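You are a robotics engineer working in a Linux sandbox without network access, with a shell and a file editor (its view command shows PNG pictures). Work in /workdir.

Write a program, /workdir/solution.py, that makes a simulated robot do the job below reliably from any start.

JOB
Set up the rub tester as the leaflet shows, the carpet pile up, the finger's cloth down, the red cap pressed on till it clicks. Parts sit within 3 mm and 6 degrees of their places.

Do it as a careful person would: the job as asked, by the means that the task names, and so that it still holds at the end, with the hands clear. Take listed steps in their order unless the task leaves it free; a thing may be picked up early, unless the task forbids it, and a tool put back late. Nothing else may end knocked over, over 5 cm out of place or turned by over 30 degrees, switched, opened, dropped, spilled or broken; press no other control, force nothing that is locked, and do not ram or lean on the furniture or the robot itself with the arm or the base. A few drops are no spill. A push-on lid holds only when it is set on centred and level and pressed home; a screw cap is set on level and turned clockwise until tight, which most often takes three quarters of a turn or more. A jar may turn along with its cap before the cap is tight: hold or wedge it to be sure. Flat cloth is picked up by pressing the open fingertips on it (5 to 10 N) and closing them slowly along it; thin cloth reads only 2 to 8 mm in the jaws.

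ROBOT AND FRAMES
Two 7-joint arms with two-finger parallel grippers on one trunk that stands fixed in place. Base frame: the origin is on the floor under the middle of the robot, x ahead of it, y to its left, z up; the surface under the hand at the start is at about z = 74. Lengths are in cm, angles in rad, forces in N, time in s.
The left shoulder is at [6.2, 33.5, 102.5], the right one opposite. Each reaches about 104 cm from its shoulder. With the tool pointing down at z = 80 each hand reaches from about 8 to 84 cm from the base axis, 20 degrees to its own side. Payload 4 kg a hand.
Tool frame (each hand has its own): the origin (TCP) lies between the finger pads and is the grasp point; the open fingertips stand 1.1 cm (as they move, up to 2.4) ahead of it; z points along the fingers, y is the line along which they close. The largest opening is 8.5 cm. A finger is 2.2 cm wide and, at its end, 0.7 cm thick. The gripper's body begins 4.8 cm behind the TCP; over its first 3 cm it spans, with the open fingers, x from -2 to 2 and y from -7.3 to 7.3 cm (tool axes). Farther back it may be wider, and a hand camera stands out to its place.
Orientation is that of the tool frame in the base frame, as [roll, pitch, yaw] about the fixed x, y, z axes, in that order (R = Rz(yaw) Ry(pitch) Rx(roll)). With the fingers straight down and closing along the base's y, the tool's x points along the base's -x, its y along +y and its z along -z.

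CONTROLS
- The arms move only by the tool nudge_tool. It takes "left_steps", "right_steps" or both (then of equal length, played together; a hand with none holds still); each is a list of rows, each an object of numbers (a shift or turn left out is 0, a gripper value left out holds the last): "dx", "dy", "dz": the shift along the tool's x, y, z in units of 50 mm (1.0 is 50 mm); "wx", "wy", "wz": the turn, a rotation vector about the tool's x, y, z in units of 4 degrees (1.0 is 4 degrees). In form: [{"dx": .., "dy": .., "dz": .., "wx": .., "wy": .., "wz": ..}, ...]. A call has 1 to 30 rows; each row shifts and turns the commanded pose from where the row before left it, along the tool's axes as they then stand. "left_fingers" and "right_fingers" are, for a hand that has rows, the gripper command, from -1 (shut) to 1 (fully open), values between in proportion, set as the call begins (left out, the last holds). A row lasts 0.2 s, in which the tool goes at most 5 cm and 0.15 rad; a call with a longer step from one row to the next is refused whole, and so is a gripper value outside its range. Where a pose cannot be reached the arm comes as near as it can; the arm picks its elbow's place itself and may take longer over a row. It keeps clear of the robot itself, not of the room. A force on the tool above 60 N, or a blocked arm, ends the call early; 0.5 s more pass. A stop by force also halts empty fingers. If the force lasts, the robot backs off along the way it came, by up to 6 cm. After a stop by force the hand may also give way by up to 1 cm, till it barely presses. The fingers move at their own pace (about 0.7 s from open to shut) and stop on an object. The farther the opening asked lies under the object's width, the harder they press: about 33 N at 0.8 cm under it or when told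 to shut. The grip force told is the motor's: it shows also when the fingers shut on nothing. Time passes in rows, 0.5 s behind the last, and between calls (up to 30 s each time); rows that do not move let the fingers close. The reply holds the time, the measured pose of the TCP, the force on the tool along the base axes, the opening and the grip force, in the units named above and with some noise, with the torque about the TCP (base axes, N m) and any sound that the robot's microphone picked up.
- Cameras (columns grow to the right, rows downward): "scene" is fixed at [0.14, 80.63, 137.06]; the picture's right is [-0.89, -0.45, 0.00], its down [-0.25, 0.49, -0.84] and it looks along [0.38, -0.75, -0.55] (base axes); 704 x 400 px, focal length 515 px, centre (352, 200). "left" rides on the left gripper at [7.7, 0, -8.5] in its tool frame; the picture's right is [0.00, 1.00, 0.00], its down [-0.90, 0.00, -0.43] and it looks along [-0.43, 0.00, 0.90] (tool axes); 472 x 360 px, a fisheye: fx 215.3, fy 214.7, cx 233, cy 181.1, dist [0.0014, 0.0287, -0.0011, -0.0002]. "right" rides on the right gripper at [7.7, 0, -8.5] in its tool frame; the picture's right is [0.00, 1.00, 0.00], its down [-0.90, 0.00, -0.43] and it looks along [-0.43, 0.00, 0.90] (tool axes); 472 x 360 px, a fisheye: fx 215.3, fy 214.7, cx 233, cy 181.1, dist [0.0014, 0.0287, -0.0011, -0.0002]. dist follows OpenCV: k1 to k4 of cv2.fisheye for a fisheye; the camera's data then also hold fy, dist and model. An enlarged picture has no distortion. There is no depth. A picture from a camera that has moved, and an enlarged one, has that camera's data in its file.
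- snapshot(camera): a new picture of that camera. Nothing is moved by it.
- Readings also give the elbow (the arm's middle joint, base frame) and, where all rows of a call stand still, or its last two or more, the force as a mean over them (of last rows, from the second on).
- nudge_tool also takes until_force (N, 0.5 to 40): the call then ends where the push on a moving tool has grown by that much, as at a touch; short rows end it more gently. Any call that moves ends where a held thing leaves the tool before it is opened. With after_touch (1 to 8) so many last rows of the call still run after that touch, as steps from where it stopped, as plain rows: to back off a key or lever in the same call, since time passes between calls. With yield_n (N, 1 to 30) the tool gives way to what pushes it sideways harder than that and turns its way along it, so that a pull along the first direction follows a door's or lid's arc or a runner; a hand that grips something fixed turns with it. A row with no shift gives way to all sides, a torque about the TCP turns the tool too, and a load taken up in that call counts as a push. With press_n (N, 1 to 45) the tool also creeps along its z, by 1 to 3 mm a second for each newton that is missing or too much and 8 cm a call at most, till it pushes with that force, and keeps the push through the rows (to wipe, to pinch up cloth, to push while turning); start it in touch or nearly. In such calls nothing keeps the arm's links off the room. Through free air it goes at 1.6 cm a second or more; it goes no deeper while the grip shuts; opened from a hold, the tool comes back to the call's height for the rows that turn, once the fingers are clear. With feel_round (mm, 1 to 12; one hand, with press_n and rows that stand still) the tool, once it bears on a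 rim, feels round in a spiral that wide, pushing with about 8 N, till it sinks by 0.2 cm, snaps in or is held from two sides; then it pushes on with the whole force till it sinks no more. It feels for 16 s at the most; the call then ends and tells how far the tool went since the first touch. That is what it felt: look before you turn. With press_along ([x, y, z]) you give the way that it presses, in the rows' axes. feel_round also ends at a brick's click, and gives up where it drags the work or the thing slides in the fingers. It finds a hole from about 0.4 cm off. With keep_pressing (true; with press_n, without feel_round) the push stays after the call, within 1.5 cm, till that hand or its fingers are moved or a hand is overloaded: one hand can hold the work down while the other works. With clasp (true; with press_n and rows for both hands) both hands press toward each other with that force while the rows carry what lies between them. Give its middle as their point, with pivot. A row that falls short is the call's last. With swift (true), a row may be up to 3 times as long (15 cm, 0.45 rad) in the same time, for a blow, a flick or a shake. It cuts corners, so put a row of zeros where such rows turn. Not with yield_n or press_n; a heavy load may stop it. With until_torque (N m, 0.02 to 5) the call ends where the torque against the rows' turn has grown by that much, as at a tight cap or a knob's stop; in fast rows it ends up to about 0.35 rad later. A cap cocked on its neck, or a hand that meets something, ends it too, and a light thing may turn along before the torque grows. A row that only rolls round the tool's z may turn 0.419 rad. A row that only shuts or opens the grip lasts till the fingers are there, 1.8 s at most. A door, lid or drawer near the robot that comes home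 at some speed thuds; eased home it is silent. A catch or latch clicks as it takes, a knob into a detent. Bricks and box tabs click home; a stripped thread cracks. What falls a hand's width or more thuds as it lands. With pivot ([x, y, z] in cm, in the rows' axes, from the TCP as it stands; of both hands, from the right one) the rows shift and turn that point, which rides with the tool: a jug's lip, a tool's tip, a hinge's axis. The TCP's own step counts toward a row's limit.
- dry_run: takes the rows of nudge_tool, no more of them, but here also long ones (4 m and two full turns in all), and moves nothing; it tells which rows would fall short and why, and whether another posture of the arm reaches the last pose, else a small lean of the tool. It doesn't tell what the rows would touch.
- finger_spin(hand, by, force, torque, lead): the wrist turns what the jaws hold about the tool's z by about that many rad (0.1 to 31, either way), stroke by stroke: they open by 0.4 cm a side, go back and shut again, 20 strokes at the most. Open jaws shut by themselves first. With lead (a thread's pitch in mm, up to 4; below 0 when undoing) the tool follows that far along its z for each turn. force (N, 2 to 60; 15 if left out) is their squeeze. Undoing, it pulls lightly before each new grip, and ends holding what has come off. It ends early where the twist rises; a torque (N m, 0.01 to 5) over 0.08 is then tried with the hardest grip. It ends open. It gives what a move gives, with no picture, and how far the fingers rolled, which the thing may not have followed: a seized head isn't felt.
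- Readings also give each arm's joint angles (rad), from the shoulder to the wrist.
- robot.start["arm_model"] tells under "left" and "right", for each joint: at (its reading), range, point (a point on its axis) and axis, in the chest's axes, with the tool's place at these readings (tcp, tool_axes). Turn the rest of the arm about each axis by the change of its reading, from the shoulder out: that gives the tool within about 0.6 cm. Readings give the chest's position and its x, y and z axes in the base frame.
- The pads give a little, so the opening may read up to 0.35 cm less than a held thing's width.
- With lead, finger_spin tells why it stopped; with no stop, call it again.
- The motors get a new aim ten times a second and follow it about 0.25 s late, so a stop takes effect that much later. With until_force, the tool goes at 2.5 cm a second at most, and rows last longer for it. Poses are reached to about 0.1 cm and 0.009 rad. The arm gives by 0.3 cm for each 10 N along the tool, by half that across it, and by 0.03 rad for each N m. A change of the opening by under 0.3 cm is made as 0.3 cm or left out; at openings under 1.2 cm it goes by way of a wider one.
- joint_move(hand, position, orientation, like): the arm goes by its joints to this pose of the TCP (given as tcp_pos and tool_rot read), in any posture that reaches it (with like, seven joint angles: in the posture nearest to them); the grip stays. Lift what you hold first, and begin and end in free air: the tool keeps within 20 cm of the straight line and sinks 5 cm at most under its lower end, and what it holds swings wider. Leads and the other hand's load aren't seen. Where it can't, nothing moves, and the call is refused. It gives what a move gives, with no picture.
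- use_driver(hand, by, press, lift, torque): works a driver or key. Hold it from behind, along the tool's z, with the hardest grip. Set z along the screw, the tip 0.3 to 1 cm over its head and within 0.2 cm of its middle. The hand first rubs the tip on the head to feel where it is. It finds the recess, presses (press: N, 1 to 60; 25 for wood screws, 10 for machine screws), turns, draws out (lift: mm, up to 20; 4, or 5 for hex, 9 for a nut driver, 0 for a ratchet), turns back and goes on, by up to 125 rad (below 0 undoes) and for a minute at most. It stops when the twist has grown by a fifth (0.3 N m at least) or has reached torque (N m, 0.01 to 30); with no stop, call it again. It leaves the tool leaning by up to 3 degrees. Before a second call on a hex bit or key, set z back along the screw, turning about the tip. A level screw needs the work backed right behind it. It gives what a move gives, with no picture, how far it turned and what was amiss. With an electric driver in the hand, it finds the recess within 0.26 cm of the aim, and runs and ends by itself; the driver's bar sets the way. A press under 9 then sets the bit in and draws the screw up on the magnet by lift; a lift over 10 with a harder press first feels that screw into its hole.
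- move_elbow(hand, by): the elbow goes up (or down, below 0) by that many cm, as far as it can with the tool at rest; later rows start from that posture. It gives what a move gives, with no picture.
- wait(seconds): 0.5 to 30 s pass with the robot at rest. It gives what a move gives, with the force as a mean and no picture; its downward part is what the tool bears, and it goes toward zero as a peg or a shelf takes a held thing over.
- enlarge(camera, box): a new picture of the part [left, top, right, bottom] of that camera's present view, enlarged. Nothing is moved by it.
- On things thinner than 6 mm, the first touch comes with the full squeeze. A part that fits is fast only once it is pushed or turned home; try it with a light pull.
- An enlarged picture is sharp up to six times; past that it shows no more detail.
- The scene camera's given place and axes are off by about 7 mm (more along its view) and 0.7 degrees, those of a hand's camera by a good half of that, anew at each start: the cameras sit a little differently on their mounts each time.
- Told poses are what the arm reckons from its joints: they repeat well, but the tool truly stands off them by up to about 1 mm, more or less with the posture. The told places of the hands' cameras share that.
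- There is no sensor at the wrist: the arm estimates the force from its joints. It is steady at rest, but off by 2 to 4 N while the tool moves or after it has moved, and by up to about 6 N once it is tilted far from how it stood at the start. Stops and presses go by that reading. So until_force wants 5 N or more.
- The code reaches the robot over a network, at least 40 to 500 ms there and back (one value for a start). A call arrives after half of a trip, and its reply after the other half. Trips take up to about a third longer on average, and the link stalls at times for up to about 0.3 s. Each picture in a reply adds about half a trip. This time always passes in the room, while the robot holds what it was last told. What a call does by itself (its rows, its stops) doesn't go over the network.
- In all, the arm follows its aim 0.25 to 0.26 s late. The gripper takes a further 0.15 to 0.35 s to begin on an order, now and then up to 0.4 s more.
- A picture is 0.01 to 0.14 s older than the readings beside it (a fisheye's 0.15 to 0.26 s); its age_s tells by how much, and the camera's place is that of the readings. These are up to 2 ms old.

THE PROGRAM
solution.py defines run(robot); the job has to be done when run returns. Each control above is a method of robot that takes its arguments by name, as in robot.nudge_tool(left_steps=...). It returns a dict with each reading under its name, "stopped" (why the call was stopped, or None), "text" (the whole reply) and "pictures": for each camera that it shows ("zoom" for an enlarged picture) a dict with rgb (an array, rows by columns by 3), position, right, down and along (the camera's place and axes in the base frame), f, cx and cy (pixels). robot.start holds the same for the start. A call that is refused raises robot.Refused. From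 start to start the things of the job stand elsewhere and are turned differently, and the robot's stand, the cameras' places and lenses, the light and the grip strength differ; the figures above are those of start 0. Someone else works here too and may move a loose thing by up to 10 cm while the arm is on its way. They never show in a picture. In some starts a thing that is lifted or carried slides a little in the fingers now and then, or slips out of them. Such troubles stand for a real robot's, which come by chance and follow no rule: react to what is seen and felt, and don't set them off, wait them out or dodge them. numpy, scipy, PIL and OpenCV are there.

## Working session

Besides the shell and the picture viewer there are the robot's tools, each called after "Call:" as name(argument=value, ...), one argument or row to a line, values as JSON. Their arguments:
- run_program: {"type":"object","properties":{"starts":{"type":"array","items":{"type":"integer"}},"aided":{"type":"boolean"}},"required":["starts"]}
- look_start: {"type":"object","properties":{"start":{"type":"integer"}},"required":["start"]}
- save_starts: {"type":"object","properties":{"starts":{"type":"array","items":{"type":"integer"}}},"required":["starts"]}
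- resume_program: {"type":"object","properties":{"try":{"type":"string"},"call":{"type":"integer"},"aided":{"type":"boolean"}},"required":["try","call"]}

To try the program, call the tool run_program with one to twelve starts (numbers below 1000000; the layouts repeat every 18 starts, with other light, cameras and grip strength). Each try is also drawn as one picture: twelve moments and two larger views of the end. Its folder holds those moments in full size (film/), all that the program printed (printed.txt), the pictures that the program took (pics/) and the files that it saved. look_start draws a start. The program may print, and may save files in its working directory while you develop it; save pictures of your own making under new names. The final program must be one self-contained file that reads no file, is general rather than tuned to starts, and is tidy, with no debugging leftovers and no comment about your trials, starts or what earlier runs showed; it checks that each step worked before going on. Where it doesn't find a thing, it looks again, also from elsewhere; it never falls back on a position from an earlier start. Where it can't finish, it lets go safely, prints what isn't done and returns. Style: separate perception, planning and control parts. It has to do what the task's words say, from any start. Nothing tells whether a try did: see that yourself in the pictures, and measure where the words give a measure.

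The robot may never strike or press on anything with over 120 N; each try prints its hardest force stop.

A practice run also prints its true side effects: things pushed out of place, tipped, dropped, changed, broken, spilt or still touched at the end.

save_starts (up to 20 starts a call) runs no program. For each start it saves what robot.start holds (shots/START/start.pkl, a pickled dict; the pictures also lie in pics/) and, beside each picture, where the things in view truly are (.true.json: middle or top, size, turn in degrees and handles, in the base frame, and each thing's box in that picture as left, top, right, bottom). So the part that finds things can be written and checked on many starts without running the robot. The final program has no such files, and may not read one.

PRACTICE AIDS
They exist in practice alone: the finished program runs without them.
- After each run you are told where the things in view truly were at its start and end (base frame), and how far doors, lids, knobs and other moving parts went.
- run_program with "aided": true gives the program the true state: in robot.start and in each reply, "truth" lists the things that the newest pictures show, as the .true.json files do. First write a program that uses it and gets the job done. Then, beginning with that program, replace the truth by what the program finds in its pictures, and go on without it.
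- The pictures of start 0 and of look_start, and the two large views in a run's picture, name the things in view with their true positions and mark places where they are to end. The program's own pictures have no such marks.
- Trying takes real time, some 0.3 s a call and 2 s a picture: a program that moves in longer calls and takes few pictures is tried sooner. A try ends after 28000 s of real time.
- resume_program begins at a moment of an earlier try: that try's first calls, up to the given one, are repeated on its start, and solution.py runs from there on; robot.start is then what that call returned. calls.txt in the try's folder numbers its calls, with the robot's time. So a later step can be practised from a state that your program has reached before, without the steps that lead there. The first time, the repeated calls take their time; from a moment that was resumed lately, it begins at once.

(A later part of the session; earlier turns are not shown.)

```bash
cd /workdir; ls; wc -l src/*; cat dev/build.sh; cat dev/wrap.py; cat dev/ed.py
```

```text
dev
pics
runs
shots
solution.py
src
src_v1
src_v2
start0
   318 src/a_geometry.py
   158 src/b_models.py
   715 src/c_perception.py
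   326 src/d_planning.py
   554 src/e_control.py
  2071 total
#!/bin/bash
cd /workdir && cat src/*.py dev/wrap.py "$@" > solution.py && python3 -c "import solution"

import pickle as _pickle, time as _time
_LOG = []; _GONE = []
def note(*things):
    def f(t):
        if isinstance(t, np.ndarray): return '[' + ' '.join(f'{v:.3f}' if abs(t).max() < 0.06 else f'{v:.2f}' for v in t.ravel()) + ']'
        if isinstance(t, (float, np.floating)): return f'{t:.2f}'
        return str(t)
    line = f'#{len(_LOG)-1} ' + ' '.join(map(f, things))
    if _GONE: line += ' {' + ', '.join(_GONE) + '}'; _GONE.clear()
    with open('notes.txt', 'a') as o: o.write(line + '\n')
class _Log:
    def __init__(s, robot):
        s.robot = robot; s.start = robot.start; s.Refused = robot.Refused; s.log = _LOG; s.log.append(('start', {}, s.slim(robot.start)))
    @staticmethod
    def slim(r):
        r = dict(r); r['pictures'] = {c: {k: v for k, v in p.items() if k != 'rgb'} for c, p in r['pictures'].items()}; return r
    def __getattr__(s, n):
        f = getattr(s.robot, n)
        def g(**k):
            try: r = f(**k)
            except s.Refused as e:
                s.log.append((n, k, {'refused': str(e), 'pictures': {}})); note('REFUSED', e); raise
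            s.log.append((n, k, s.slim(r)))
            odd = [l for l in r['text'].split('\n') if not l.startswith(('clock', 'left_', 'right_', 'chest', 'taken', 'left joints', 'right joints')) and 'times; it has' not in l and 'changed by as much' not in l and not l.startswith('stopped: the push')]
            if odd and (n != 'dry_run' or any('short' in q for q in r)): note('TEXT', ' | '.join(odd)[:200])
            return r
        return g
_run = run
def run(robot):
    robot = _Log(robot); t = _time.process_time()
    try: _run(robot)
    except Exception:
        import traceback; note('CRASH', traceback.format_exc()[-900:]); print('CRASH')
    finally:
        note('cpu', _time.process_time() - t); _pickle.dump(robot.log, open('log.pkl', 'wb'))

# record of the fits, for replay
_FITS = []
_Picture_init = Picture.__init__
_COUNT = [0]
def _init(s, data, camera, tool, opening):
    _Picture_init(s, data, camera, tool, opening); s.index = len(_LOG) - 1; s.opening = opening
Picture.__init__ = _init
def _name(shape):
    return 'tester' if shape is TESTER else next((p.name for p in PARTS if p.shape is shape), None)
_note = note
_PICS = []
_enlarge = Hand.enlarge
def _enl(s, boxes):
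    _PICS[:] = _enlarge(s, boxes); return list(_PICS)
Hand.enlarge = _enl
_JOB = []
_job_init = Job.__init__
def _ji(s, robot): _job_init(s, robot); _JOB.append(s)
Job.__init__ = _ji
def note(*things):
    _note(*things)
    if _JOB and _JOB[0].scene is not None and _PICS:
        _FITS.append(dict(call=len(_LOG) - 1, what=' '.join(str(t) for t in things[:2] if isinstance(t, str)), mount=_PICS[0].camera.mount.copy(), tint=_PICS[0].camera.bench_tint, pics=[(p.index, p.tool, p.opening) for p in _PICS],
                          bodies={n: b.frame.copy() for n, b in _JOB[0].scene.bodies.items()}))
        _pickle.dump(_FITS, open('fits.pkl', 'wb'))

def describe(m, scene):
    o = inverse(scene.origin)
    if isinstance(m, Slide): return f'{"DRAG" if m.presses else "PUSH"} at {np.round(apply(o, m.touch[:3,3]),1)} way {np.round(o[:3,:3] @ m.way,1)}'
    lean = [round(np.degrees(np.arccos(min(1, -(e @ m.grasp)[2,2])))) for e in (m.start, m.target)]
    return f"{'seat' if m.seats else 'REST'+str(np.round(apply(o @ m.target, m.part.shape.centre),0)) + ' tilt %d' % np.degrees(tilt_of(m.target))} grip {m.part.grips.index(m.grip)} at {np.round(m.grasp[:3,3],1)} lean {lean} open {m.opening:.1f}"

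_search = Scene.search
def _srch(s, part, pictures, held=False):
    _PICS[:] = pictures; return _search(s, part, pictures, held)
Scene.search = _srch
def sub(path, old, new):
    s = open(path).read(); assert s.count(old) == 1, (path, old, s.count(old)); open(path, 'w').write(s.replace(old, new))
A, B, C, D, E = ['/workdir/src/' + n + '.py' for n in ('a_geometry', 'b_models', 'c_perception', 'd_planning', 'e_control')]
```

```bash
cd /workdir; cat src/a_geometry.py src/b_models.py
```

```text
"""Sets up the rub tester: carpet, frame, crank block, arm, cap, finger, weight.

Lengths are in cm, angles in rad, and poses are 4 x 4 matrices. The file has five
parts: geometry, models, perception, planning and control.
"""
import contextlib
import heapq
import itertools
from collections import Counter
from dataclasses import dataclass
from functools import cached_property, lru_cache

import cv2
import numpy as np
from scipy.spatial.transform import Rotation

# ======================================================================================
# Geometry
# ======================================================================================

X, Y, Z = np.eye(3)
OWN, STEEL, PLAIN = range(3)
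RANDOM = np.random.default_rng(0)


def pose(place=(0, 0, 0), turn=(0, 0, 0)):
    """The pose at a place, turned by a rotation vector; or many of them."""
    place, turn = np.broadcast_arrays(np.asarray(place, float), turn)
    out = np.tile(np.eye(4), place.shape[:-1] + (1, 1))
    turns = Rotation.from_rotvec(np.array(turn, float).reshape(-1, 3)).as_matrix()
    out[..., :3, :3] = turns.reshape(place.shape + (3,))
    out[..., :3, 3] = place
    return out


def inverse(frame):
    return np.linalg.inv(frame)


def apply(frame, points):
    """The points, as a frame carries them; or a row of points for each of many frames."""
    place = frame[:3, 3] if frame.ndim == 2 else frame[:, None, :3, 3]
    return np.asarray(points) @ frame[..., :3, :3].swapaxes(-1, -2) + place


def shifted(frame, by):
    out = frame.copy()
    out[:3, 3] += by
    return out


def at_height(frame, z):
    return shifted(frame, (z - frame[2, 3]) * Z)


def turn_of(frame):
    return Rotation.from_matrix(frame[:3, :3]).as_rotvec()


def yaw_of(frame):
    return np.arctan2(frame[1, 0], frame[0, 0])


def tilt_of(frame):
    """The angle between a frame's z and the vertical."""
    return np.arccos(np.clip(frame[2, 2], -1, 1))


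def unit(vectors):
    return vectors / (np.linalg.norm(vectors, axis=-1, keepdims=True) + 1e-12)


def span(low, high, step):
    """The middles of equal pieces, each about a step long."""
    count = max(1, round((high - low) / step))
    return low + (np.arange(count) + 0.5) * (high - low) / count


def within(limit, step):
    count = int(limit / step + 1e-6)
    return step * np.arange(-count, count + 1)


def around(count):
    angles = span(0, 2 * np.pi, 2 * np.pi / count)
    return np.stack([np.cos(angles), np.sin(angles), np.zeros(count)], axis=1)


def grid(*axes):
    return np.stack(np.meshgrid(*axes, indexing="ij"), axis=-1)


class Shape:
    """Convex solids, with samples of the edges that a camera can see on them.

    A solid is an array of planes (normal, offset). An edge sample is a point, a tangent,
    the normals of the two faces that meet there, and the radius by which they are
    rounded. A mark, such as a hole's rim, has only one face. A sample's paint tells
    which colour ends at it: the shape's own, that of steel, or none.
    """

    def __init__(self, colour=None, step=0.25, round=False):
        self.colour, self.step, self.round = colour, step, round
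        self.solids = []
        self.edges = np.zeros((0, 4, 3))
        self.radii = np.zeros(0)
        self.paints = np.zeros(0, int)

    def _add(self, points, tangent, face, other, radius, paint):
        rows = np.stack(np.broadcast_arrays(points, tangent, face, other), axis=1)
        self.edges = np.concatenate([self.edges, rows])
        self.radii = np.r_[self.radii, np.full(len(rows), radius)]
        self.paints = np.r_[self.paints, np.full(len(rows), paint)]
        return self

    def _ring(self, radius):
        return around(max(12, int(2 * np.pi * radius / self.step)))

    def solid(self, xs, ys, zs, frame=np.eye(4)):
        """A box without edges to see."""
        ends, normals = np.sort([xs, ys, zs], axis=1), np.r_[-frame[:3, :3].T, frame[:3, :3].T]
        self.solids.append(np.c_[normals, np.r_[-ends[:, 0], ends[:, 1]] + normals @ frame[:3, 3]])
        return self

    def wires(self, xs, ys, zs, rounding=0.0, frame=np.eye(4), rims=(0, 1), paint=OWN):
        """The edges of a box; rims chooses among those of its bottom and its top."""
        inner, axes = np.sort([xs, ys, zs], axis=1) + [rounding, -rounding], frame[:3, :3].T
        for along, a, b in ((0, 1, 2), (1, 0, 2), (2, 0, 1)):
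            for i, j in itertools.product((0, 1), rims if b == 2 else (0, 1)):
                points = (span(*inner[along], self.step)[:, None] * axes[along]
                          + inner[a, i] * axes[a] + inner[b, j] * axes[b] + frame[:3, 3])
                self._add(points, axes[along], (2 * i - 1) * axes[a], (2 * j - 1) * axes[b],
                          rounding, paint)
        return self

    def box(self, xs, ys, zs, frame=np.eye(4), **looks):
        return self.solid(xs, ys, zs, frame).wires(xs, ys, zs, frame=frame, **looks)

    def cylinder(self, x, radius, zs, roundings=(0, 0), rims=(0, 1), paint=OWN):
        normals = np.concatenate([around(16), [-Z, Z]])
        self.solids.append(np.c_[normals, np.r_[radius + normals[:16, 0] * x, -zs[0], zs[1]]])
        axis = x * X + span(zs[0] + roundings[0], zs[1] - roundings[1], self.step)[:, None] * Z
        for i, j in itertools.product((-1, 1), (-1, 1)):
            self._add(axis, Z, i * X, j * Y, radius, paint)
        out = self._ring(radius)
        for end in rims:
            face, rounding = (2 * end - 1) * Z, roundings[end]
            points = x * X + zs[end] * Z + (radius - rounding) * out - rounding * face
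            self._add(points, np.cross(Z, out), face, out, rounding, paint)
        return self

    def pin(self, x, radius, zs, tip, taper):
        """An upright pin that narrows over its last stretch to a flat tip."""
        self.cylinder(x, radius, (zs[0], zs[1] - taper), rims=(), paint=STEEL)
        self.solids[-1][-1, 3] = zs[1]
        return self.lid(x, tip, zs[1])

    def lid(self, x, radius, z):
        """The bright top of a round piece of steel."""
        out = self._ring(radius)
        return self._add(x * X + z * Z + radius * out, np.cross(Z, out), Z, out - Z, 0.0, STEEL)

    def circle(self, x, radius, z, face=Z):
        out = self._ring(radius)
        return self._add(x * X + z * Z + radius * out, np.cross(Z, out), face, 0 * Z, 0.0, PLAIN)

    def band(self, radius, z):
        """A line around the side of a cylinder."""
        out = self._ring(radius)
        return self._add(z * Z + radius * out, np.cross(Z, out), out, 0 * Z, 0.0, PLAIN)

    def line(self, start, end, face=Z):
        start, way = np.array(start, float), np.subtract(end, start)
        points = start + span(0, np.linalg.norm(way), self.step)[:, None] * unit(way)
        return self._add(points, unit(way), face, 0 * Z, 0.0, PLAIN)

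    def rectangle(self, xs, half, z, face=Z):
        corners = [(xs[0], -half, z), (xs[1], -half, z), (xs[1], half, z), (xs[0], half, z)]
        for start, end in zip(corners, corners[1:] + corners[:1]):
            self.line(start, end, face)
        return self

    def outline(self, eyes, every=1):
        """For each eye and edge sample: its place, the way outward, and how many faces show."""
        points, tangents, faces, others = self.edges[::every].astype(np.float32).transpose(1, 0, 2)
        sight = eyes[..., None, :].astype(np.float32) - points
        fronts = ((sight * faces).sum(-1) > 0).astype(int) + ((sight * others).sum(-1) > 0)
        outward = unit(np.cross(tangents, sight))
        outward *= np.where((outward * (faces + others)).sum(-1, keepdims=True) < 0, -1, 1)
        return points + outward * self.radii[::every, None], outward, fronts

    @cached_property
    def skin(self):
        """Points on the surface, along all edges."""
        points, _, faces, others = self.edges.transpose(1, 0, 2)
        return points + unit(faces + others) * self.radii[:, None]

    @cached_property
    def corners(self):
        """The corners of the box around the shape."""
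        return np.array(list(itertools.product(*zip(self.skin.min(0), self.skin.max(0)))))

    @cached_property
    def size(self):
        return np.ptp(self.skin, axis=0)

    @cached_property
    def centre(self):
        """The middle of the shape without its pins."""
        bulk = self.skin[self.paints == OWN]
        return (bulk.min(axis=0) + bulk.max(axis=0)) / 2

    @cached_property
    def landmarks(self):
        """Points by which two poses of the shape are compared."""
        return self.corners * ([0, 0, 1] if self.round else 1)


@dataclass(frozen=True, eq=False)
class Body:
    """A shape at a pose."""
    shape: Shape
    frame: np.ndarray

    @cached_property
    def skin(self):
        return apply(self.frame, self.shape.skin)

    @cached_property
    def cover(self):
        """Points all over the side of it that faces up."""
        low, high = self.skin.min(axis=0), self.skin.max(axis=0)
        above = grid(span(low[0], high[0], 0.4), span(low[1], high[1], 0.4), [high[2] + 1])
        above, fall = above.reshape(-1, 3), (low[2] - high[2] - 1) * Z
        shares = self.meets(above, above + fall)
        return np.r_[self.skin, above[shares < 1] + shares[shares < 1, None] * fall]

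    @property
    def middle(self):
        return apply(self.frame, self.shape.centre)

    @property
    def bottom(self):
        return self.skin[:, 2].min()

    @property
    def top(self):
        return self.skin[:, 2].max()

    def shifted(self, by):
        return Body(self.shape, shifted(self.frame, by))

    def on_level(self, z):
        """The body raised or lowered until its lowest point is at this height."""
        return self.shifted((z - self.bottom) * Z)

    def meets(self, starts, ends, margin=0.0):
        """After what share of each way it meets the body, grown by a margin; else infinity."""
        back = inverse(self.frame)
        starts, ways = apply(back, starts), (ends - starts) @ self.frame[:3, :3]
        shares = np.full(len(ways), np.inf)
        for planes in self.shape.solids:
            rise = ways @ planes[:, :3].T + 1e-12
            crossing = (planes[:, 3] + margin - starts @ planes[:, :3].T) / rise
            enter = np.where(rise < 0, crossing, 0).max(axis=1, initial=0)
            leave = np.where(rise > 0, crossing, 1).min(axis=1, initial=1)
            shares = np.where(enter < leave, np.minimum(shares, enter), shares)
        return shares

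    def distance(self, points):
        """A lower bound of each point's distance from the body; negative inside it."""
        points = apply(inverse(self.frame), points)
        return np.min([(points @ planes[:, :3].T - planes[:, 3]).max(axis=-1)
                       for planes in self.shape.solids], axis=0)

    def offset(self, other):
        """How far any landmark lies from its like on the other body."""
        marks = self.shape.landmarks
        return np.linalg.norm(apply(self.frame, marks) - apply(other.frame, marks), axis=1).max()

    def gap(self, others, limit=2.0):
        """The least distance from other bodies, up to a limit."""
        gaps = [limit]
        for other in others:
            for a, b in ((self, other), (other, self)):
                near = ((b.skin > a.skin.min(0) - limit) & (b.skin < a.skin.max(0) + limit)).all(1)
                if near.any():
                    gaps.append(a.distance(b.skin[near]).min())
        return min(gaps)


class Relief:
    """A map of how high some bodies stand over a floor, each widened by a margin."""

    CELL, CORNER, SIZE = 0.5, np.array([-20, -80]), np.array([280, 360])

    def __init__(self, bodies, floor, margin):
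        self.floor = floor
        tops = np.full(self.SIZE, floor, np.float32)
        for body in bodies:
            np.maximum.at(tops, self.cells(body.cover), body.cover[:, 2])
        side = 2 * round(margin / self.CELL) + 1
        self.tops = cv2.dilate(tops, cv2.getStructuringElement(cv2.MORPH_ELLIPSE, (side, side)))

    def cells(self, points):
        cells = np.clip((points[..., :2] - self.CORNER) / self.CELL, 0, self.SIZE - 1).astype(int)
        return cells[..., 0], cells[..., 1]

    def height_of(self, points):
        """How far the nearest of these points is above what lies under it."""
        return (points[..., 2] - self.tops[self.cells(points)]).min(axis=-1)

    @cached_property
    def room(self):
        """For each cell, how far the bare floor extends around it."""
        bare = (self.tops < self.floor + 0.1).astype(np.uint8)
        return self.CELL * cv2.distanceTransform(bare, cv2.DIST_L2, 3)


# ======================================================================================
# Models: the tester, its parts and the gripper
# ======================================================================================
# The tester's frame lies on the bench under the spindle, with x toward the carpet's bed
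# and y toward the leaflet. A part's frame lies in the middle of its underside, with x
# along its length.

BED_X, BED_Z, POST_X = 20.5, 3.0, 9.0
FRONT_Y, END_X, RIG_X = -30.5, -21.7, 49.0
CRANK_PIN, SMALL_HOLE, BIG_HOLE = -1.8, -10.3, 9.9
BOTH = np.array([-1, 1])


def tester_shape():
    shape = Shape("teal", step=0.4)
    shape.box((-5, 30), 5.5 * BOTH, (0, BED_Z), rounding=0.3)
    shape.box(5 * BOTH, 5.5 * BOTH, (BED_Z - 0.6, 5), rounding=0.3)
    shape.step = 0.2
    shape.circle(0, 2.3, 5.02)
    shape.pin(0, 0.5, (5, 6.4), tip=0.35, taper=0.3)
    shape.pin(1.6, 0.3, (5, 6.2), tip=0.2, taper=0.3)
    shape.cylinder(POST_X, 0.9, (BED_Z, 6.6), (0, 0.05), rims=(1,), paint=PLAIN)
    shape.pin(POST_X, 0.4, (6.6, 8.8), tip=0.25, taper=0.4)
    fence = dict(zs=(BED_Z, BED_Z + 0.5), rounding=0.13, paint=PLAIN)
    for end in BOTH:
        shape.pin(BED_X + end * 7.5, 0.3, (BED_Z, 5.8), tip=0.15, taper=0.4)
        shape.line((BED_X - 4.4, end * 2.5, BED_Z), (BED_X + 4.4, end * 2.5, BED_Z))
        shape.box(BED_X + end * np.array([6.6, 7.0]), 2.6 * BOTH, **fence)
        for side in BOTH:
            shape.box(BED_X + end * np.array([4.5, 7.0]), (side * 2.6, side * 3.0), **fence)
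    return shape


def plate(colour, length, width, height, holes, slot=None):
    """A flat part as it shows, which is a little smaller for its bevelled edges."""
    xs, ys, zs = (length / 2 - 0.03) * BOTH, (width / 2 - 0.03) * BOTH, (0, height)
    shape = Shape(colour).wires(xs, ys, zs)
    for z, face in ((0, -Z), (height, Z)):
        for x, radius in holes:
            shape.circle(x, radius, z, face)
        if slot:
            shape.rectangle(*slot, z, face)
    if not slot:
        return shape.solid(xs, ys, zs)
    for end, slot_end, side in zip(xs, slot[0], BOTH):
        shape.solid((end, slot_end), ys, zs).solid(xs, (side * slot[1], side * ys[1]), zs)
    return shape


def leaflet_shape():
    """A propped A3 board. Its frame lies in the middle of its foot, with y toward its back."""
    slope = pose(turn=-0.47 * X)
    shape = Shape("grey", step=0.8).wires(21 * BOTH, (0, 0.1), (0, 29.7), frame=slope)
    return shape.solid(21 * BOTH, (0, 0.1), (0, 29.7), slope).solid(16 * BOTH, (0, 8), (0, 29), slope)


class Grip:
    """Two faces for the jaws: the part's axis across them, and points midway between them."""

    def __init__(self, axis, width, xs=(0,), ys=(0,), zs=(0,)):
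        self.axis, self.width, self.points = axis, width, grid(xs, ys, zs).reshape(-1, 3)


@dataclass(frozen=True, eq=False)
class Part:
    name: str
    shape: Shape
    seat: tuple           # x and z of its underside on the tester
    entry: float          # how far over its seat it first meets a fence, pin or hole
    carrier: str          # the thing that decides where exactly it sits
    grips: list           # it is fitted with the first of them
    likes: int = 1        # how many turns about its upright axis look alike
    flips: bool = False   # whether it is the same upside down
    topples: tuple = ()   # turns from which it falls back upright
    sides: tuple = ()     # turns in which it stays


TESTER, LEAFLET = tester_shape(), leaflet_shape()
# The room that the other rig on the bench takes up, in the tester's frame.
RIG = (Shape(step=1.0).box((RIG_X, 90), (FRONT_Y, 6.5), (0, 3)).box((RIG_X, 90), (-17, 9), (0, 12))
       .box((RIG_X, 90), (3, 30), (0, 27)))
CARPET = Part(
    "carpet", Shape("purple").box(6.47 * BOTH, 2.47 * BOTH, (0, 0.3), rims=(0,))
    .box(6.45 * BOTH, 2.45 * BOTH, (0.3, 0.8), rims=(1,)),
    seat=(BED_X, BED_Z), entry=0.5, carrier="tester",
    grips=[Grip(Y, 5.0, within(5, 1.25), zs=[0.45]), Grip(Z, 0.8, within(5, 2.5), BOTH, [0.4])],
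    likes=2, topples=(1.1 * Y, 0.9 * X), sides=(np.pi * Y,))
FRAME = Part(
    "frame", plate("grey", 16.8, 5.8, 0.9, [(-7.5, 0.38), (7.5, 0.38)], (5.6 * BOTH, 1.6)),
    seat=(BED_X, 4.0), entry=1.8, carrier="tester",
    grips=[Grip(Y, 5.8, within(7, 1.4), zs=[0.5]), Grip(Y, 1.3, within(4, 2), 2.25 * BOTH, [0.5]),
           Grip(Z, 0.9, within(6, 3), 2.25 * BOTH, [0.45])],
    likes=2, flips=True, topples=(0.9 * X,))
BLOCK = Part(
    "block", plate("black", 6.0, 2.8, 1.6, [(0.4, 0.58), (2.0, 0.38)])
    .pin(CRANK_PIN, 0.4, (1.6, 4.2), tip=0.25, taper=0.4),
    seat=(-0.4, 5.0), entry=1.4, carrier="tester",
    grips=[Grip(Y, 2.8, within(2, 1), zs=[0.7]), Grip(X, 6.0, zs=[0.7]),
           Grip(Z, 1.6, (0.5, 1.8), zs=[0.8])],
    sides=(np.pi / 2 * X, -np.pi / 2 * X, np.pi / 2 * Y))
ARM = Part(
    "arm", plate("yellow", 23.4, 3.0, 1.0, [(SMALL_HOLE, 0.48), (BIG_HOLE, 0.88)],
                 ((0.3, 5.9), 0.48)),
    seat=(8.1, 6.6), entry=2.6, carrier="block",
    grips=[Grip(Y, 3.0, within(9, 1.5), zs=[0.5]), Grip(Z, 1.0, within(9, 3), zs=[0.5])],
    flips=True, topples=(1.1 * X,))
CAP = Part(
    "cap", Shape("red", 0.15, round=True).cylinder(0, 1.2, (0, 2.4), (0.04, 0.5)),
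    seat=(-2.2, 7.6), entry=1.6, carrier="arm",
    grips=[Grip(Y, 2.4, zs=[1.1]), Grip(Z, 2.45, zs=[1.2])], likes=24, sides=(np.pi / 2 * Y,))
FINGER = Part(
    "finger", Shape("grey", 0.15, round=True).cylinder(0, 0.8, (0, 5.2), rims=(0,))
    .band(0.8, 1.3).lid(0, 0.8, 5.2).pin(0, 0.4, (5.2, 7.6), tip=0.25, taper=0.4),
    seat=(18.0, 4.0), entry=3.6, carrier="arm",
    grips=[Grip(Y, 1.6, zs=(1.2, 3.0, 4.4)), Grip(Y, 0.8, zs=[6.8])],
    likes=24, sides=(np.pi / 2 * Y,))
WEIGHT = Part(
    "weight", Shape("blue", round=True).cylinder(0, 2.3, (0, 2.2), (0.05, 0.05))
    .circle(0, 0.58, 2.2).circle(0, 0.58, 0, -Z),
    seat=(18.0, 9.2), entry=2.4, carrier="finger",
    grips=[Grip(Y, 4.6, zs=[0.9]), Grip(Z, 2.2, (0, 1.3), zs=[1.1])],
    likes=24, flips=True, topples=(0.7 * X,))
PARTS = CARPET, FRAME, BLOCK, ARM, CAP, FINGER, WEIGHT


def likenesses(part, frame):
    """The poses in which a part looks as it does in this one."""
    spins = pose(turn=np.arange(part.likes)[:, None] * 2 * np.pi / part.likes * Z)
    over = pose(2 * part.shape.centre[2] * Z, np.pi * X)
    return frame @ (np.r_[spins, spins @ over] if part.flips else spins)


def fingertip(opening):
    """How far the fingertips stand ahead of the TCP; they swing on links."""
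    return np.sqrt(5.74 ** 2 - (opening / 2 - 0.544) ** 2) - 3.28


@lru_cache(maxsize=None)
def gripper_shape(opening):
    """The gripper in the tool frame."""
    shape, half, tip = Shape("black", step=0.4), opening / 2, fingertip(opening)
    for side in BOTH:
        shape.box(1.1 * BOTH, (side * half, side * (half + 0.8)), (tip - 3.8, tip))
        shape.box(1.1 * BOTH, (side * half, side * (half + 1.5)), (tip - 3.8, tip - 1.2))
        shape.box(1.4 * BOTH, (side * half, side * (half + 2.4)), (tip - 5.0, tip - 3.5))
        for start, end, wide in (((half + 2.55, tip - 5.1), (6.2, -7.5), 1.4),
                                 ((half + 0.8, tip - 4.2), (1.3, -7.7), 2.0)):
            way = np.subtract(end, start) * [side, 1]
            link = pose((0, side * start[0], start[1]), np.arctan2(way[1], way[0]) * X)
            shape.box(wide * BOTH, (-0.6, np.hypot(*way) + 0.6), 0.65 * BOTH, link)
    return shape.box(3.8 * BOTH, 4.3 * BOTH, (-16, -6.3))


# The hand's camera and the arm's last link, in the tool frame.
WRIST = (Shape(step=1.0).box((3.8, 10.5), 2.4 * BOTH, (-14, -7.3))
         .box(5 * BOTH, 5 * BOTH, (-36, -16)))
```

```bash
cd /workdir; sed -n 1,380p src/c_perception.py
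```

```text
# ======================================================================================
# Perception
# ======================================================================================

# Tests on log(red / green), log(blue / green) and log(green), each less the bench's own.
COLOURS = dict(
    teal=lambda red, blue, light: (red < -0.2) & (blue > 0) & (blue < 0.4),
    purple=lambda red, blue, light: (red > -0.05) & (blue > 0.3) & (light < -0.4),
    tan=lambda red, blue, light: (abs(red - 0.07) < 0.06) & (abs(blue + 0.15) < 0.09),
    grey=lambda red, blue, light: (abs(red) < 0.16) & (blue > 0.08) & (light > -0.7),
    black=lambda red, blue, light: (abs(red) < 0.2) & (abs(blue) < 0.3) & (light < -0.75),
    yellow=lambda red, blue, light: blue < -0.5,
    red=lambda red, blue, light: red > 0.45,
    blue=lambda red, blue, light: (red < -0.15) & (blue > 0.42))
FAR = 200.0


class Lens:
    """Maps points in a camera's frame to pixels."""

    def __init__(self, data):
        self.focal = np.array([data["f"], data.get("fy", data["f"])])
        self.centre = np.array([data["cx"], data["cy"]])
        self.fisheye = data["dist"] if data.get("model") == "fisheye" else None
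        self.size = np.array(data["rgb"].shape[1::-1])

    def pixels(self, points):
        flat, depth = points[..., :2], points[..., 2:]
        if self.fisheye is None:
            return self.centre + self.focal * flat / np.maximum(depth, 1e-3)
        reach = np.linalg.norm(flat, axis=-1, keepdims=True) + 1e-9
        angle = np.arctan2(reach, depth)
        bent = angle * np.polyval(np.r_[self.fisheye[::-1], 1], angle ** 2)
        return self.centre + self.focal * flat * bent / reach

    def rays(self, pixels):
        flat = (pixels - self.centre) / self.focal
        if self.fisheye is None:
            return unit(np.c_[flat, np.ones(len(flat))])
        angle = bent = np.linalg.norm(flat, axis=1, keepdims=True)
        for _ in range(3):
            angle = bent / np.polyval(np.r_[self.fisheye[::-1], 1], angle ** 2)
        return np.c_[unit(flat) * np.sin(angle), np.cos(angle)]

    def holds(self, pixels):
        inside = ((pixels > 4) & (pixels < self.size - 4)).all(axis=-1)
        if self.fisheye is not None:
            inside &= np.linalg.norm(pixels - self.centre, axis=-1) < 0.47 * self.size[0]
        return inside


class Camera:
    """A hand's camera: its wide lens, its mount on the tool, and how it sees the bench."""

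    def __init__(self, data, tool):
        axes = np.stack([data["right"], data["down"], data["along"]], axis=1)
        self.mount = inverse(tool) @ pose(data["position"], Rotation.from_matrix(axes).as_rotvec())
        self.lens = Lens(data)
        self.bench_tint = None

    def boxes(self, tool, points, longest=250):
        """The boxes of the wide view that have to be enlarged to show these points."""
        pixels = self.lens.pixels(apply(inverse(tool @ self.mount), points))
        pixels = pixels[self.lens.holds(pixels)]
        if not len(pixels):
            return []
        low, high = pixels.min(axis=0), pixels.max(axis=0) + 1
        sides = (high - low) / np.ceil((high - low) / longest)
        half = max(55, sides.max() / 2 + 8)
        middles = np.clip(grid(*map(span, low, high, sides)), half, self.lens.size - half)
        return [[int(edge) for edge in np.r_[m - half, m + half]] for m in middles.reshape(-1, 2)]


def sample(image, pixels):
    """The image's values at pixels."""
    flat = (pixels - 0.5).astype(np.float32).reshape(-1, 2)
    rows = np.pad(flat, ((0, 256 - len(flat) % 256), (0, 0))).reshape(-1, 256, 2)
    values = cv2.remap(image, rows, None, cv2.INTER_LINEAR, borderMode=cv2.BORDER_REPLICATE)
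    values = values.reshape((-1,) + image.shape[2:])[:len(flat)]
    return values.reshape(pixels.shape[:-1] + image.shape[2:])


def blurred(image, sigma):
    return cv2.GaussianBlur(image.astype(np.float32), (0, 0), sigma)


class Picture:
    """A picture from a hand's camera, with the tool's pose when it was taken."""

    def __init__(self, data, camera, tool, opening):
        self.camera, self.tool, self.lens = camera, tool, Lens(data)
        self.gripper = Body(gripper_shape(round(max(opening, 0), 1)), tool)
        self.rgb = data["rgb"]
        self.depths = {}

    @property
    def frame(self):
        return self.tool @ self.camera.mount

    @property
    def eye(self):
        return self.frame[:3, 3]

    def pixels(self, points):
        return self.lens.pixels(apply(inverse(self.frame), points))

    def shows(self, points, others=()):
        """Which points lie in the picture, behind neither the gripper nor other bodies."""
        seen = self.lens.holds(self.pixels(points))
        for body in (self.gripper, *others):
            seen[seen] = body.meets(self.eye, points[seen], margin=0.08) > 1
        return seen

    def scale_at(self, point):
        """Pixels to the cm at a point."""
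        return self.lens.focal[0] / np.linalg.norm(point - self.eye)

    def depth_of(self, body):
        """For every fourth pixel, how far from the eye it meets a body."""
        if body not in self.depths:
            pixels = grid(*(span(0, side, 4) for side in self.lens.size)).transpose(1, 0, 2)
            outline = self.pixels(body.skin)
            near = ((pixels > outline.min(0) - 8) & (pixels < outline.max(0) + 8)).all(axis=-1)
            ends = apply(self.frame, FAR * self.lens.rays(pixels[near]))
            self.depths[body] = np.full(near.shape, FAR, np.float32)
            self.depths[body][near] = FAR * np.minimum(1, body.meets(self.eye, ends, 0.08))
        return self.depths[body]

    @cached_property
    def tints(self):
        red, green, blue = np.log(blurred(self.rgb, 1.3) + 6).transpose(2, 0, 1)
        return np.dstack([red - green, blue - green, green])

    @cached_property
    def colours(self):
        """The tints less the bench's, whose brightness is taken from this picture."""
        colours = self.tints - self.camera.bench_tint
        bench = (np.abs(colours) < [0.04, 0.06, 0.6]).all(axis=-1)
        if bench.mean() > 0.1:
            colours[..., 2] -= np.median(colours[..., 2][bench])
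        return colours

    def mask(self, colour):
        return COLOURS[colour](*self.colours.transpose(2, 0, 1))

    def coloured(self, colour, points):
        """Which points show in a colour."""
        return COLOURS[colour](*sample(self.colours, self.pixels(points)).T)

    @cached_property
    def levels(self):
        """The picture with its grain, and the tufts of the carpet's pile, smoothed out."""
        levels = blurred(self.rgb, 0.8) + 15
        pile = (blurred(self.mask("purple"), 1.5) > 0.5)[..., None]
        even = blurred(levels * pile, 8) / (blurred(pile, 8)[..., None] + 1e-6)
        share = np.clip(2 * blurred(pile, 1.5) - 1, 0, 1)[..., None]
        return levels + share * (even - levels)

    @cached_property
    def edge_field(self):
        """Edges as vectors at twice the angle of their normal, of a length up to 1."""
        levels = blurred(self.levels, 0.8)
        mean = levels.mean(axis=2, keepdims=True)
        dx, dy = (cv2.Sobel(levels, -1, *order) / (8 * mean) for order in ((1, 0), (0, 1)))
        doubled = np.dstack([(dx * dx - dy * dy).sum(axis=2), (2 * dx * dy).sum(axis=2)])
        return doubled / (np.linalg.norm(doubled, axis=2, keepdims=True) + 0.04 ** 2)


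def learn_bench_tint(pictures, points):
    tints = [sample(p.tints, p.pixels(points[p.shows(points)])) for p in pictures]
    pictures[0].camera.bench_tint = np.median(np.concatenate(tints), axis=0)


# ---- fitting a shape's edges to pictures ----------------------------------------------

@dataclass
class Matches:
    """Edge samples of a shape, and the picture's edges that were found beside them."""
    picture: Picture
    points: np.ndarray
    normals: np.ndarray
    found: np.ndarray
    strength: np.ndarray

    def misses(self, mount, frame):
        """How many pixels each sample lies off its edge, with the shape at this pose."""
        points = apply(inverse(self.picture.tool @ mount) @ frame, self.points)
        return ((self.picture.lens.pixels(points) - self.found) * self.normals).sum(axis=1)


def match_edges(picture, mount, body, others, reach):
    """Looks across each visible edge of the body for the best step in colour."""
    eye = (picture.tool @ mount)[:3, 3]
    points, _, fronts = body.shape.outline(apply(inverse(body.frame), eye))
    keep = fronts == 1
    world = apply(body.frame, points[keep])
    keep[keep] = picture.shows(world, others) & (body.meets(eye, world, margin=-0.06) > 1)
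    points, tangents = points[keep], body.shape.edges[keep, 1]
    seen_as = inverse(picture.tool @ mount) @ body.frame
    pixels = picture.lens.pixels(apply(seen_as, points))
    along = unit(picture.lens.pixels(apply(seen_as, points + 0.02 * tangents)) - pixels)
    normals = along[:, ::-1] * [-1, 1]
    offsets = np.arange(-reach - 1, reach + 1.25, 0.5)
    spots = (pixels[:, None, None] + offsets[:, None, None] * normals[:, None, None]
             + np.linspace(-3, 3, 5)[:, None] * along[:, None, None])
    profile = sample(picture.levels, spots).mean(axis=2)
    step = np.linalg.norm(profile[:, 2:] - profile[:, :-2], axis=-1)
    before, middle, after, offsets = step[:, :-2], step[:, 1:-1], step[:, 2:], offsets[2:-2]
    peaks = np.where((middle >= before) & (middle > after), middle, 0)
    best = np.argmax(np.sqrt(peaks) * np.exp(-(offsets / reach) ** 2), axis=1)
    each = np.arange(len(best))
    before, middle, after, peak = (a[each, best] for a in (before, middle, after, peaks))
    fine = np.clip(0.25 * (after - before) / (2 * middle - before - after + 1e-9), -0.5, 0.5)
    found = pixels + (offsets[best] + fine)[:, None] * normals
    contrast = peak / profile[each, best + 2].mean(axis=1)
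    return Matches(picture, points, normals, found, np.clip((contrast - 0.015) / 0.04, 0, 1))


def fit(shape, pictures, frames, spread, others=(), reach=8):
    """Fits parameters so that the shape's edges fall on those in the pictures.

    frames(parameters) gives the camera's mount and the shape's pose. The parameters start
    at 0 and are expected within their spread. Returns the two frames, and the share of the
    visible edges that the pictures bear out.
    """
    spread = np.asarray(spread, float)
    values, identity = np.zeros(len(spread)), np.eye(len(spread))

    def misses(trial):
        both = frames(trial * spread)
        return np.concatenate([m.misses(*both) for m in matches])

    for window in np.round(np.r_[np.geomspace(reach, 4, 1 + reach // 3), 4, 4]):
        mount, frame = frames(values * spread)
        matches = [match_edges(p, mount, Body(shape, frame), others, window) for p in pictures]
        if sum(len(m.points) for m in matches) < 15:
            return mount, frame, 0.0
        strength, miss = np.concatenate([m.strength for m in matches]), misses(values)
        slopes = np.stack([(misses(values + 1e-3 * e) - miss) / 1e-3 if s else 0 * miss
                           for e, s in zip(identity, spread)], axis=1)
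        change = np.zeros(len(values))
        for scale in window * np.array([1.0, 0.7, 0.5, 0.4, 0.35]):
            weights = 0.3 * strength / (1 + ((miss + slopes @ change) / scale) ** 2) ** 2
            change = -np.linalg.solve((slopes.T * weights) @ slopes + identity,
                                      (slopes.T * weights) @ miss + values)
        values = values + change
    slack = np.concatenate([np.full(len(m.points), max(2, 0.07 * m.picture.scale_at(frame[:3, 3])))
                            for m in matches])
    return *frames(values * spread), float(np.mean(strength * (np.abs(misses(values)) < slack)))


def moved(shape, frame, change):
    """The frame, shifted and turned about the shape's centre by six numbers in its own axes."""
    return frame @ pose(shape.centre + change[..., :3], change[..., 3:]) @ pose(-shape.centre)


def refine(body, pictures, spread, others=(), reach=6):
    """The body at the nearby pose that fits the pictures best, and the support for it."""
    pictures = [p for p in pictures if p.lens.holds(p.pixels(body.skin)).any()]
    if not pictures:
        return body, 0.0
    mount = pictures[0].camera.mount
    _, frame, support = fit(body.shape, pictures,
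                            lambda change: (mount, moved(body.shape, body.frame, change)),
                            spread, others, reach)
    return Body(body.shape, frame), support


# ---- searching for a shape ------------------------------------------------------------

UPRIGHT, FREE = np.array([1, 1, 0, 0, 0, 1]), np.ones(6)


class View:
    """What a picture tells about one shape, less what known bodies explain."""

    def __init__(self, picture, shape, others):
        self.picture, self.shape = picture, shape
        size = tuple(picture.lens.size)
        known = [picture.gripper, *others]
        depth = np.min([picture.depth_of(body) for body in known], axis=0)
        self.depth = cv2.resize(depth, size, interpolation=cv2.INTER_NEAREST)
        masks = picture.mask(shape.colour), picture.mask("grey")
        if shape is CARPET.shape:
            masks[OWN][blurred(picture.mask("tan"), 3) > 0.6] = True
        fresh = np.ones(size[::-1], np.uint8)
        for body in others:
            if body.shape.colour == shape.colour:
                masks[OWN][cv2.resize(picture.depth_of(body), size) < FAR - 1] = False
            points, _, fronts = body.shape.outline(apply(inverse(body.frame), picture.eye))
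            keep = (fronts == 1) & self.sees(apply(body.frame, points), slack=0.6)[1]
            ends = [apply(body.frame, points + 0.15 * side * body.shape.edges[:, 1]) for side in BOTH]
            strokes = picture.pixels(np.stack(ends, axis=1)[keep].reshape(-1, 3)).reshape(-1, 2, 2)
            cv2.polylines(fresh, strokes.astype(np.int32), False, 0, 3)
        self.edges = picture.edge_field * fresh[..., None]
        self.gaps = np.dstack([cv2.distanceTransform((~mask).astype(np.uint8), cv2.DIST_L2, 3)
                               for mask in masks])
        self.layers = {}

    def sees(self, points, slack=0.3):
        """The pixels of points, and whether nothing known hides them."""
        pixels = self.picture.pixels(points)
        far = np.linalg.norm(points - self.picture.eye, axis=-1)
        return pixels, self.picture.lens.holds(pixels) & (far < sample(self.depth, pixels) + slack)

    def score(self, frames, slack):
        """For each pose: how well edges and colour bear it out, and how much of it shows."""
        every = 1 + int(len(self.shape.radii) * min(slack, 0.6) / 60)
        turns, places = frames[:, :3, :3].transpose(0, 2, 1), frames[:, None, :3, 3]
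        eyes = ((self.picture.eye - places) @ frames[:, :3, :3])[:, 0]
        points, outward, fronts = self.shape.outline(eyes, every)
        shows = (fronts == 1) | ((fronts == 2) & (self.shape.radii[::every] < 0.1))
        which, edge = np.nonzero(shows)
        points, outward = (points @ turns + places)[shows], (outward @ turns)[shows]
        pixels, seen = self.sees(points)
        which, edge, points, outward, pixels = (a[seen] for a in (which, edge, points, outward, pixels))
        out = (self.picture.pixels(points + 0.05 * outward) - pixels) / 0.05
        scale = np.linalg.norm(out, axis=1)
        u, v = unit(out).T
        blur = max(1.0, round(0.6 * slack * np.median(scale))) if len(scale) else 1.0
        if blur not in self.layers:
            self.layers[blur] = blurred(self.edges, blur) * max(1.0, blur / 1.5)
        there = sample(self.layers[blur], pixels)
        edged = np.clip(there[:, 0] * (u * u - v * v) + there[:, 1] * 2 * u * v, -0.3, 1)
        paints, radii = self.shape.paints[::every][edge], self.shape.radii[::every][edge, None]
        mirrors = ((paints == STEEL) | (self.shape.colour == "grey")) & (radii[:, 0] > 0.1)
        inner, outer = (np.choose(paints, [*sample(self.gaps, pixels + by * out).T, 0])
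                        for by in (-0.1 - 0.3 * radii * mirrors[:, None], 0.15 + slack))
        tinted = np.exp(-inner / (slack * scale)) - 0.7 * (outer < 0.5) - 0.3
        tinted = np.where(mirrors, np.maximum(tinted, 0), tinted)
        outlined = fronts[which, edge] == 1
        gains = np.where(outlined, edged - 0.3 + tinted, 0.6 * edged - 0.1)
        sums = [np.bincount(which, weights, len(frames)) for weights in (gains, outlined)]
        return every * self.shape.step * np.array(sums)

    def facing(self, body):
        """The cosine between the body's upright axis and the way to the eye."""
        return unit(self.picture.eye - body.middle) @ body.frame[:3, 2]

    def shows_backing(self, carpet):
        """Votes for the carpet's backing being where this pose has its pile."""
        face = apply(carpet.frame, grid(within(6, 0.5), within(2, 0.5), [0.4]).reshape(-1, 3))
        face = face[self.sees(face)[1]]
        return self.facing(carpet) * (self.picture.coloured("tan", face).sum()
                                      - self.picture.coloured("purple", face).sum())

    def shows_bore(self, cap):
        """Votes for the cap's dark bore being where this pose has its top."""
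        facing = self.facing(cap)
        end = (facing > 0) * cap.shape.size[2] * Z
        pixels, seen = self.sees(apply(cap.frame, end + np.r_[0.2 * around(12), 0.85 * around(12)]))
        if abs(facing) < 0.3 or seen.mean() < 0.8:
            return 0
        centre, rim = np.median(sample(self.picture.rgb, pixels)[:, 0].reshape(2, -1), axis=1)
        return facing ** 3 * (0.7 - centre / max(rim, 1))


class Search:
    """Looks for a shape in some pictures, among other bodies that are known."""

    def __init__(self, shape, pictures, others, bench_z, held=False):
        self.shape, self.pictures, self.others, self.bench_z = shape, pictures, others, bench_z
        self.views = [View(picture, shape, others) for picture in pictures]
        self.walls = [body for body in others if body.shape is LEAFLET]
        self.ground = None if held else Relief(set(others) - set(self.walls), bench_z, margin=0.5)
        self.play = np.repeat([0.045, 0.005 * held], 3)
        levers = np.linalg.norm(shape.size * (1 - np.eye(3)), axis=1) / 2.5
        self.steps = np.r_[1, 1, 1, 1 / levers] * [1, 1, 1, 1, 1, not shape.round]

    def judge(self, frames, slack):
        """For each pose: its score, and the length of its outline that the pictures show."""
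        skins = apply(frames, self.shape.skin[::5])
        sums = np.zeros((2, len(frames)))
        for view in self.views:
            if view.picture.lens.holds(view.picture.pixels(skins[::7, ::3])).any():
                sums += view.score(frames, slack)
        sums[0] -= 20 * np.maximum(0, self.bench_z - skins[..., 2].min(axis=1) - slack)
        for wall in self.walls:
            sums[0] += 20 * np.minimum(0, wall.distance(skins).min(axis=1) + slack)
```

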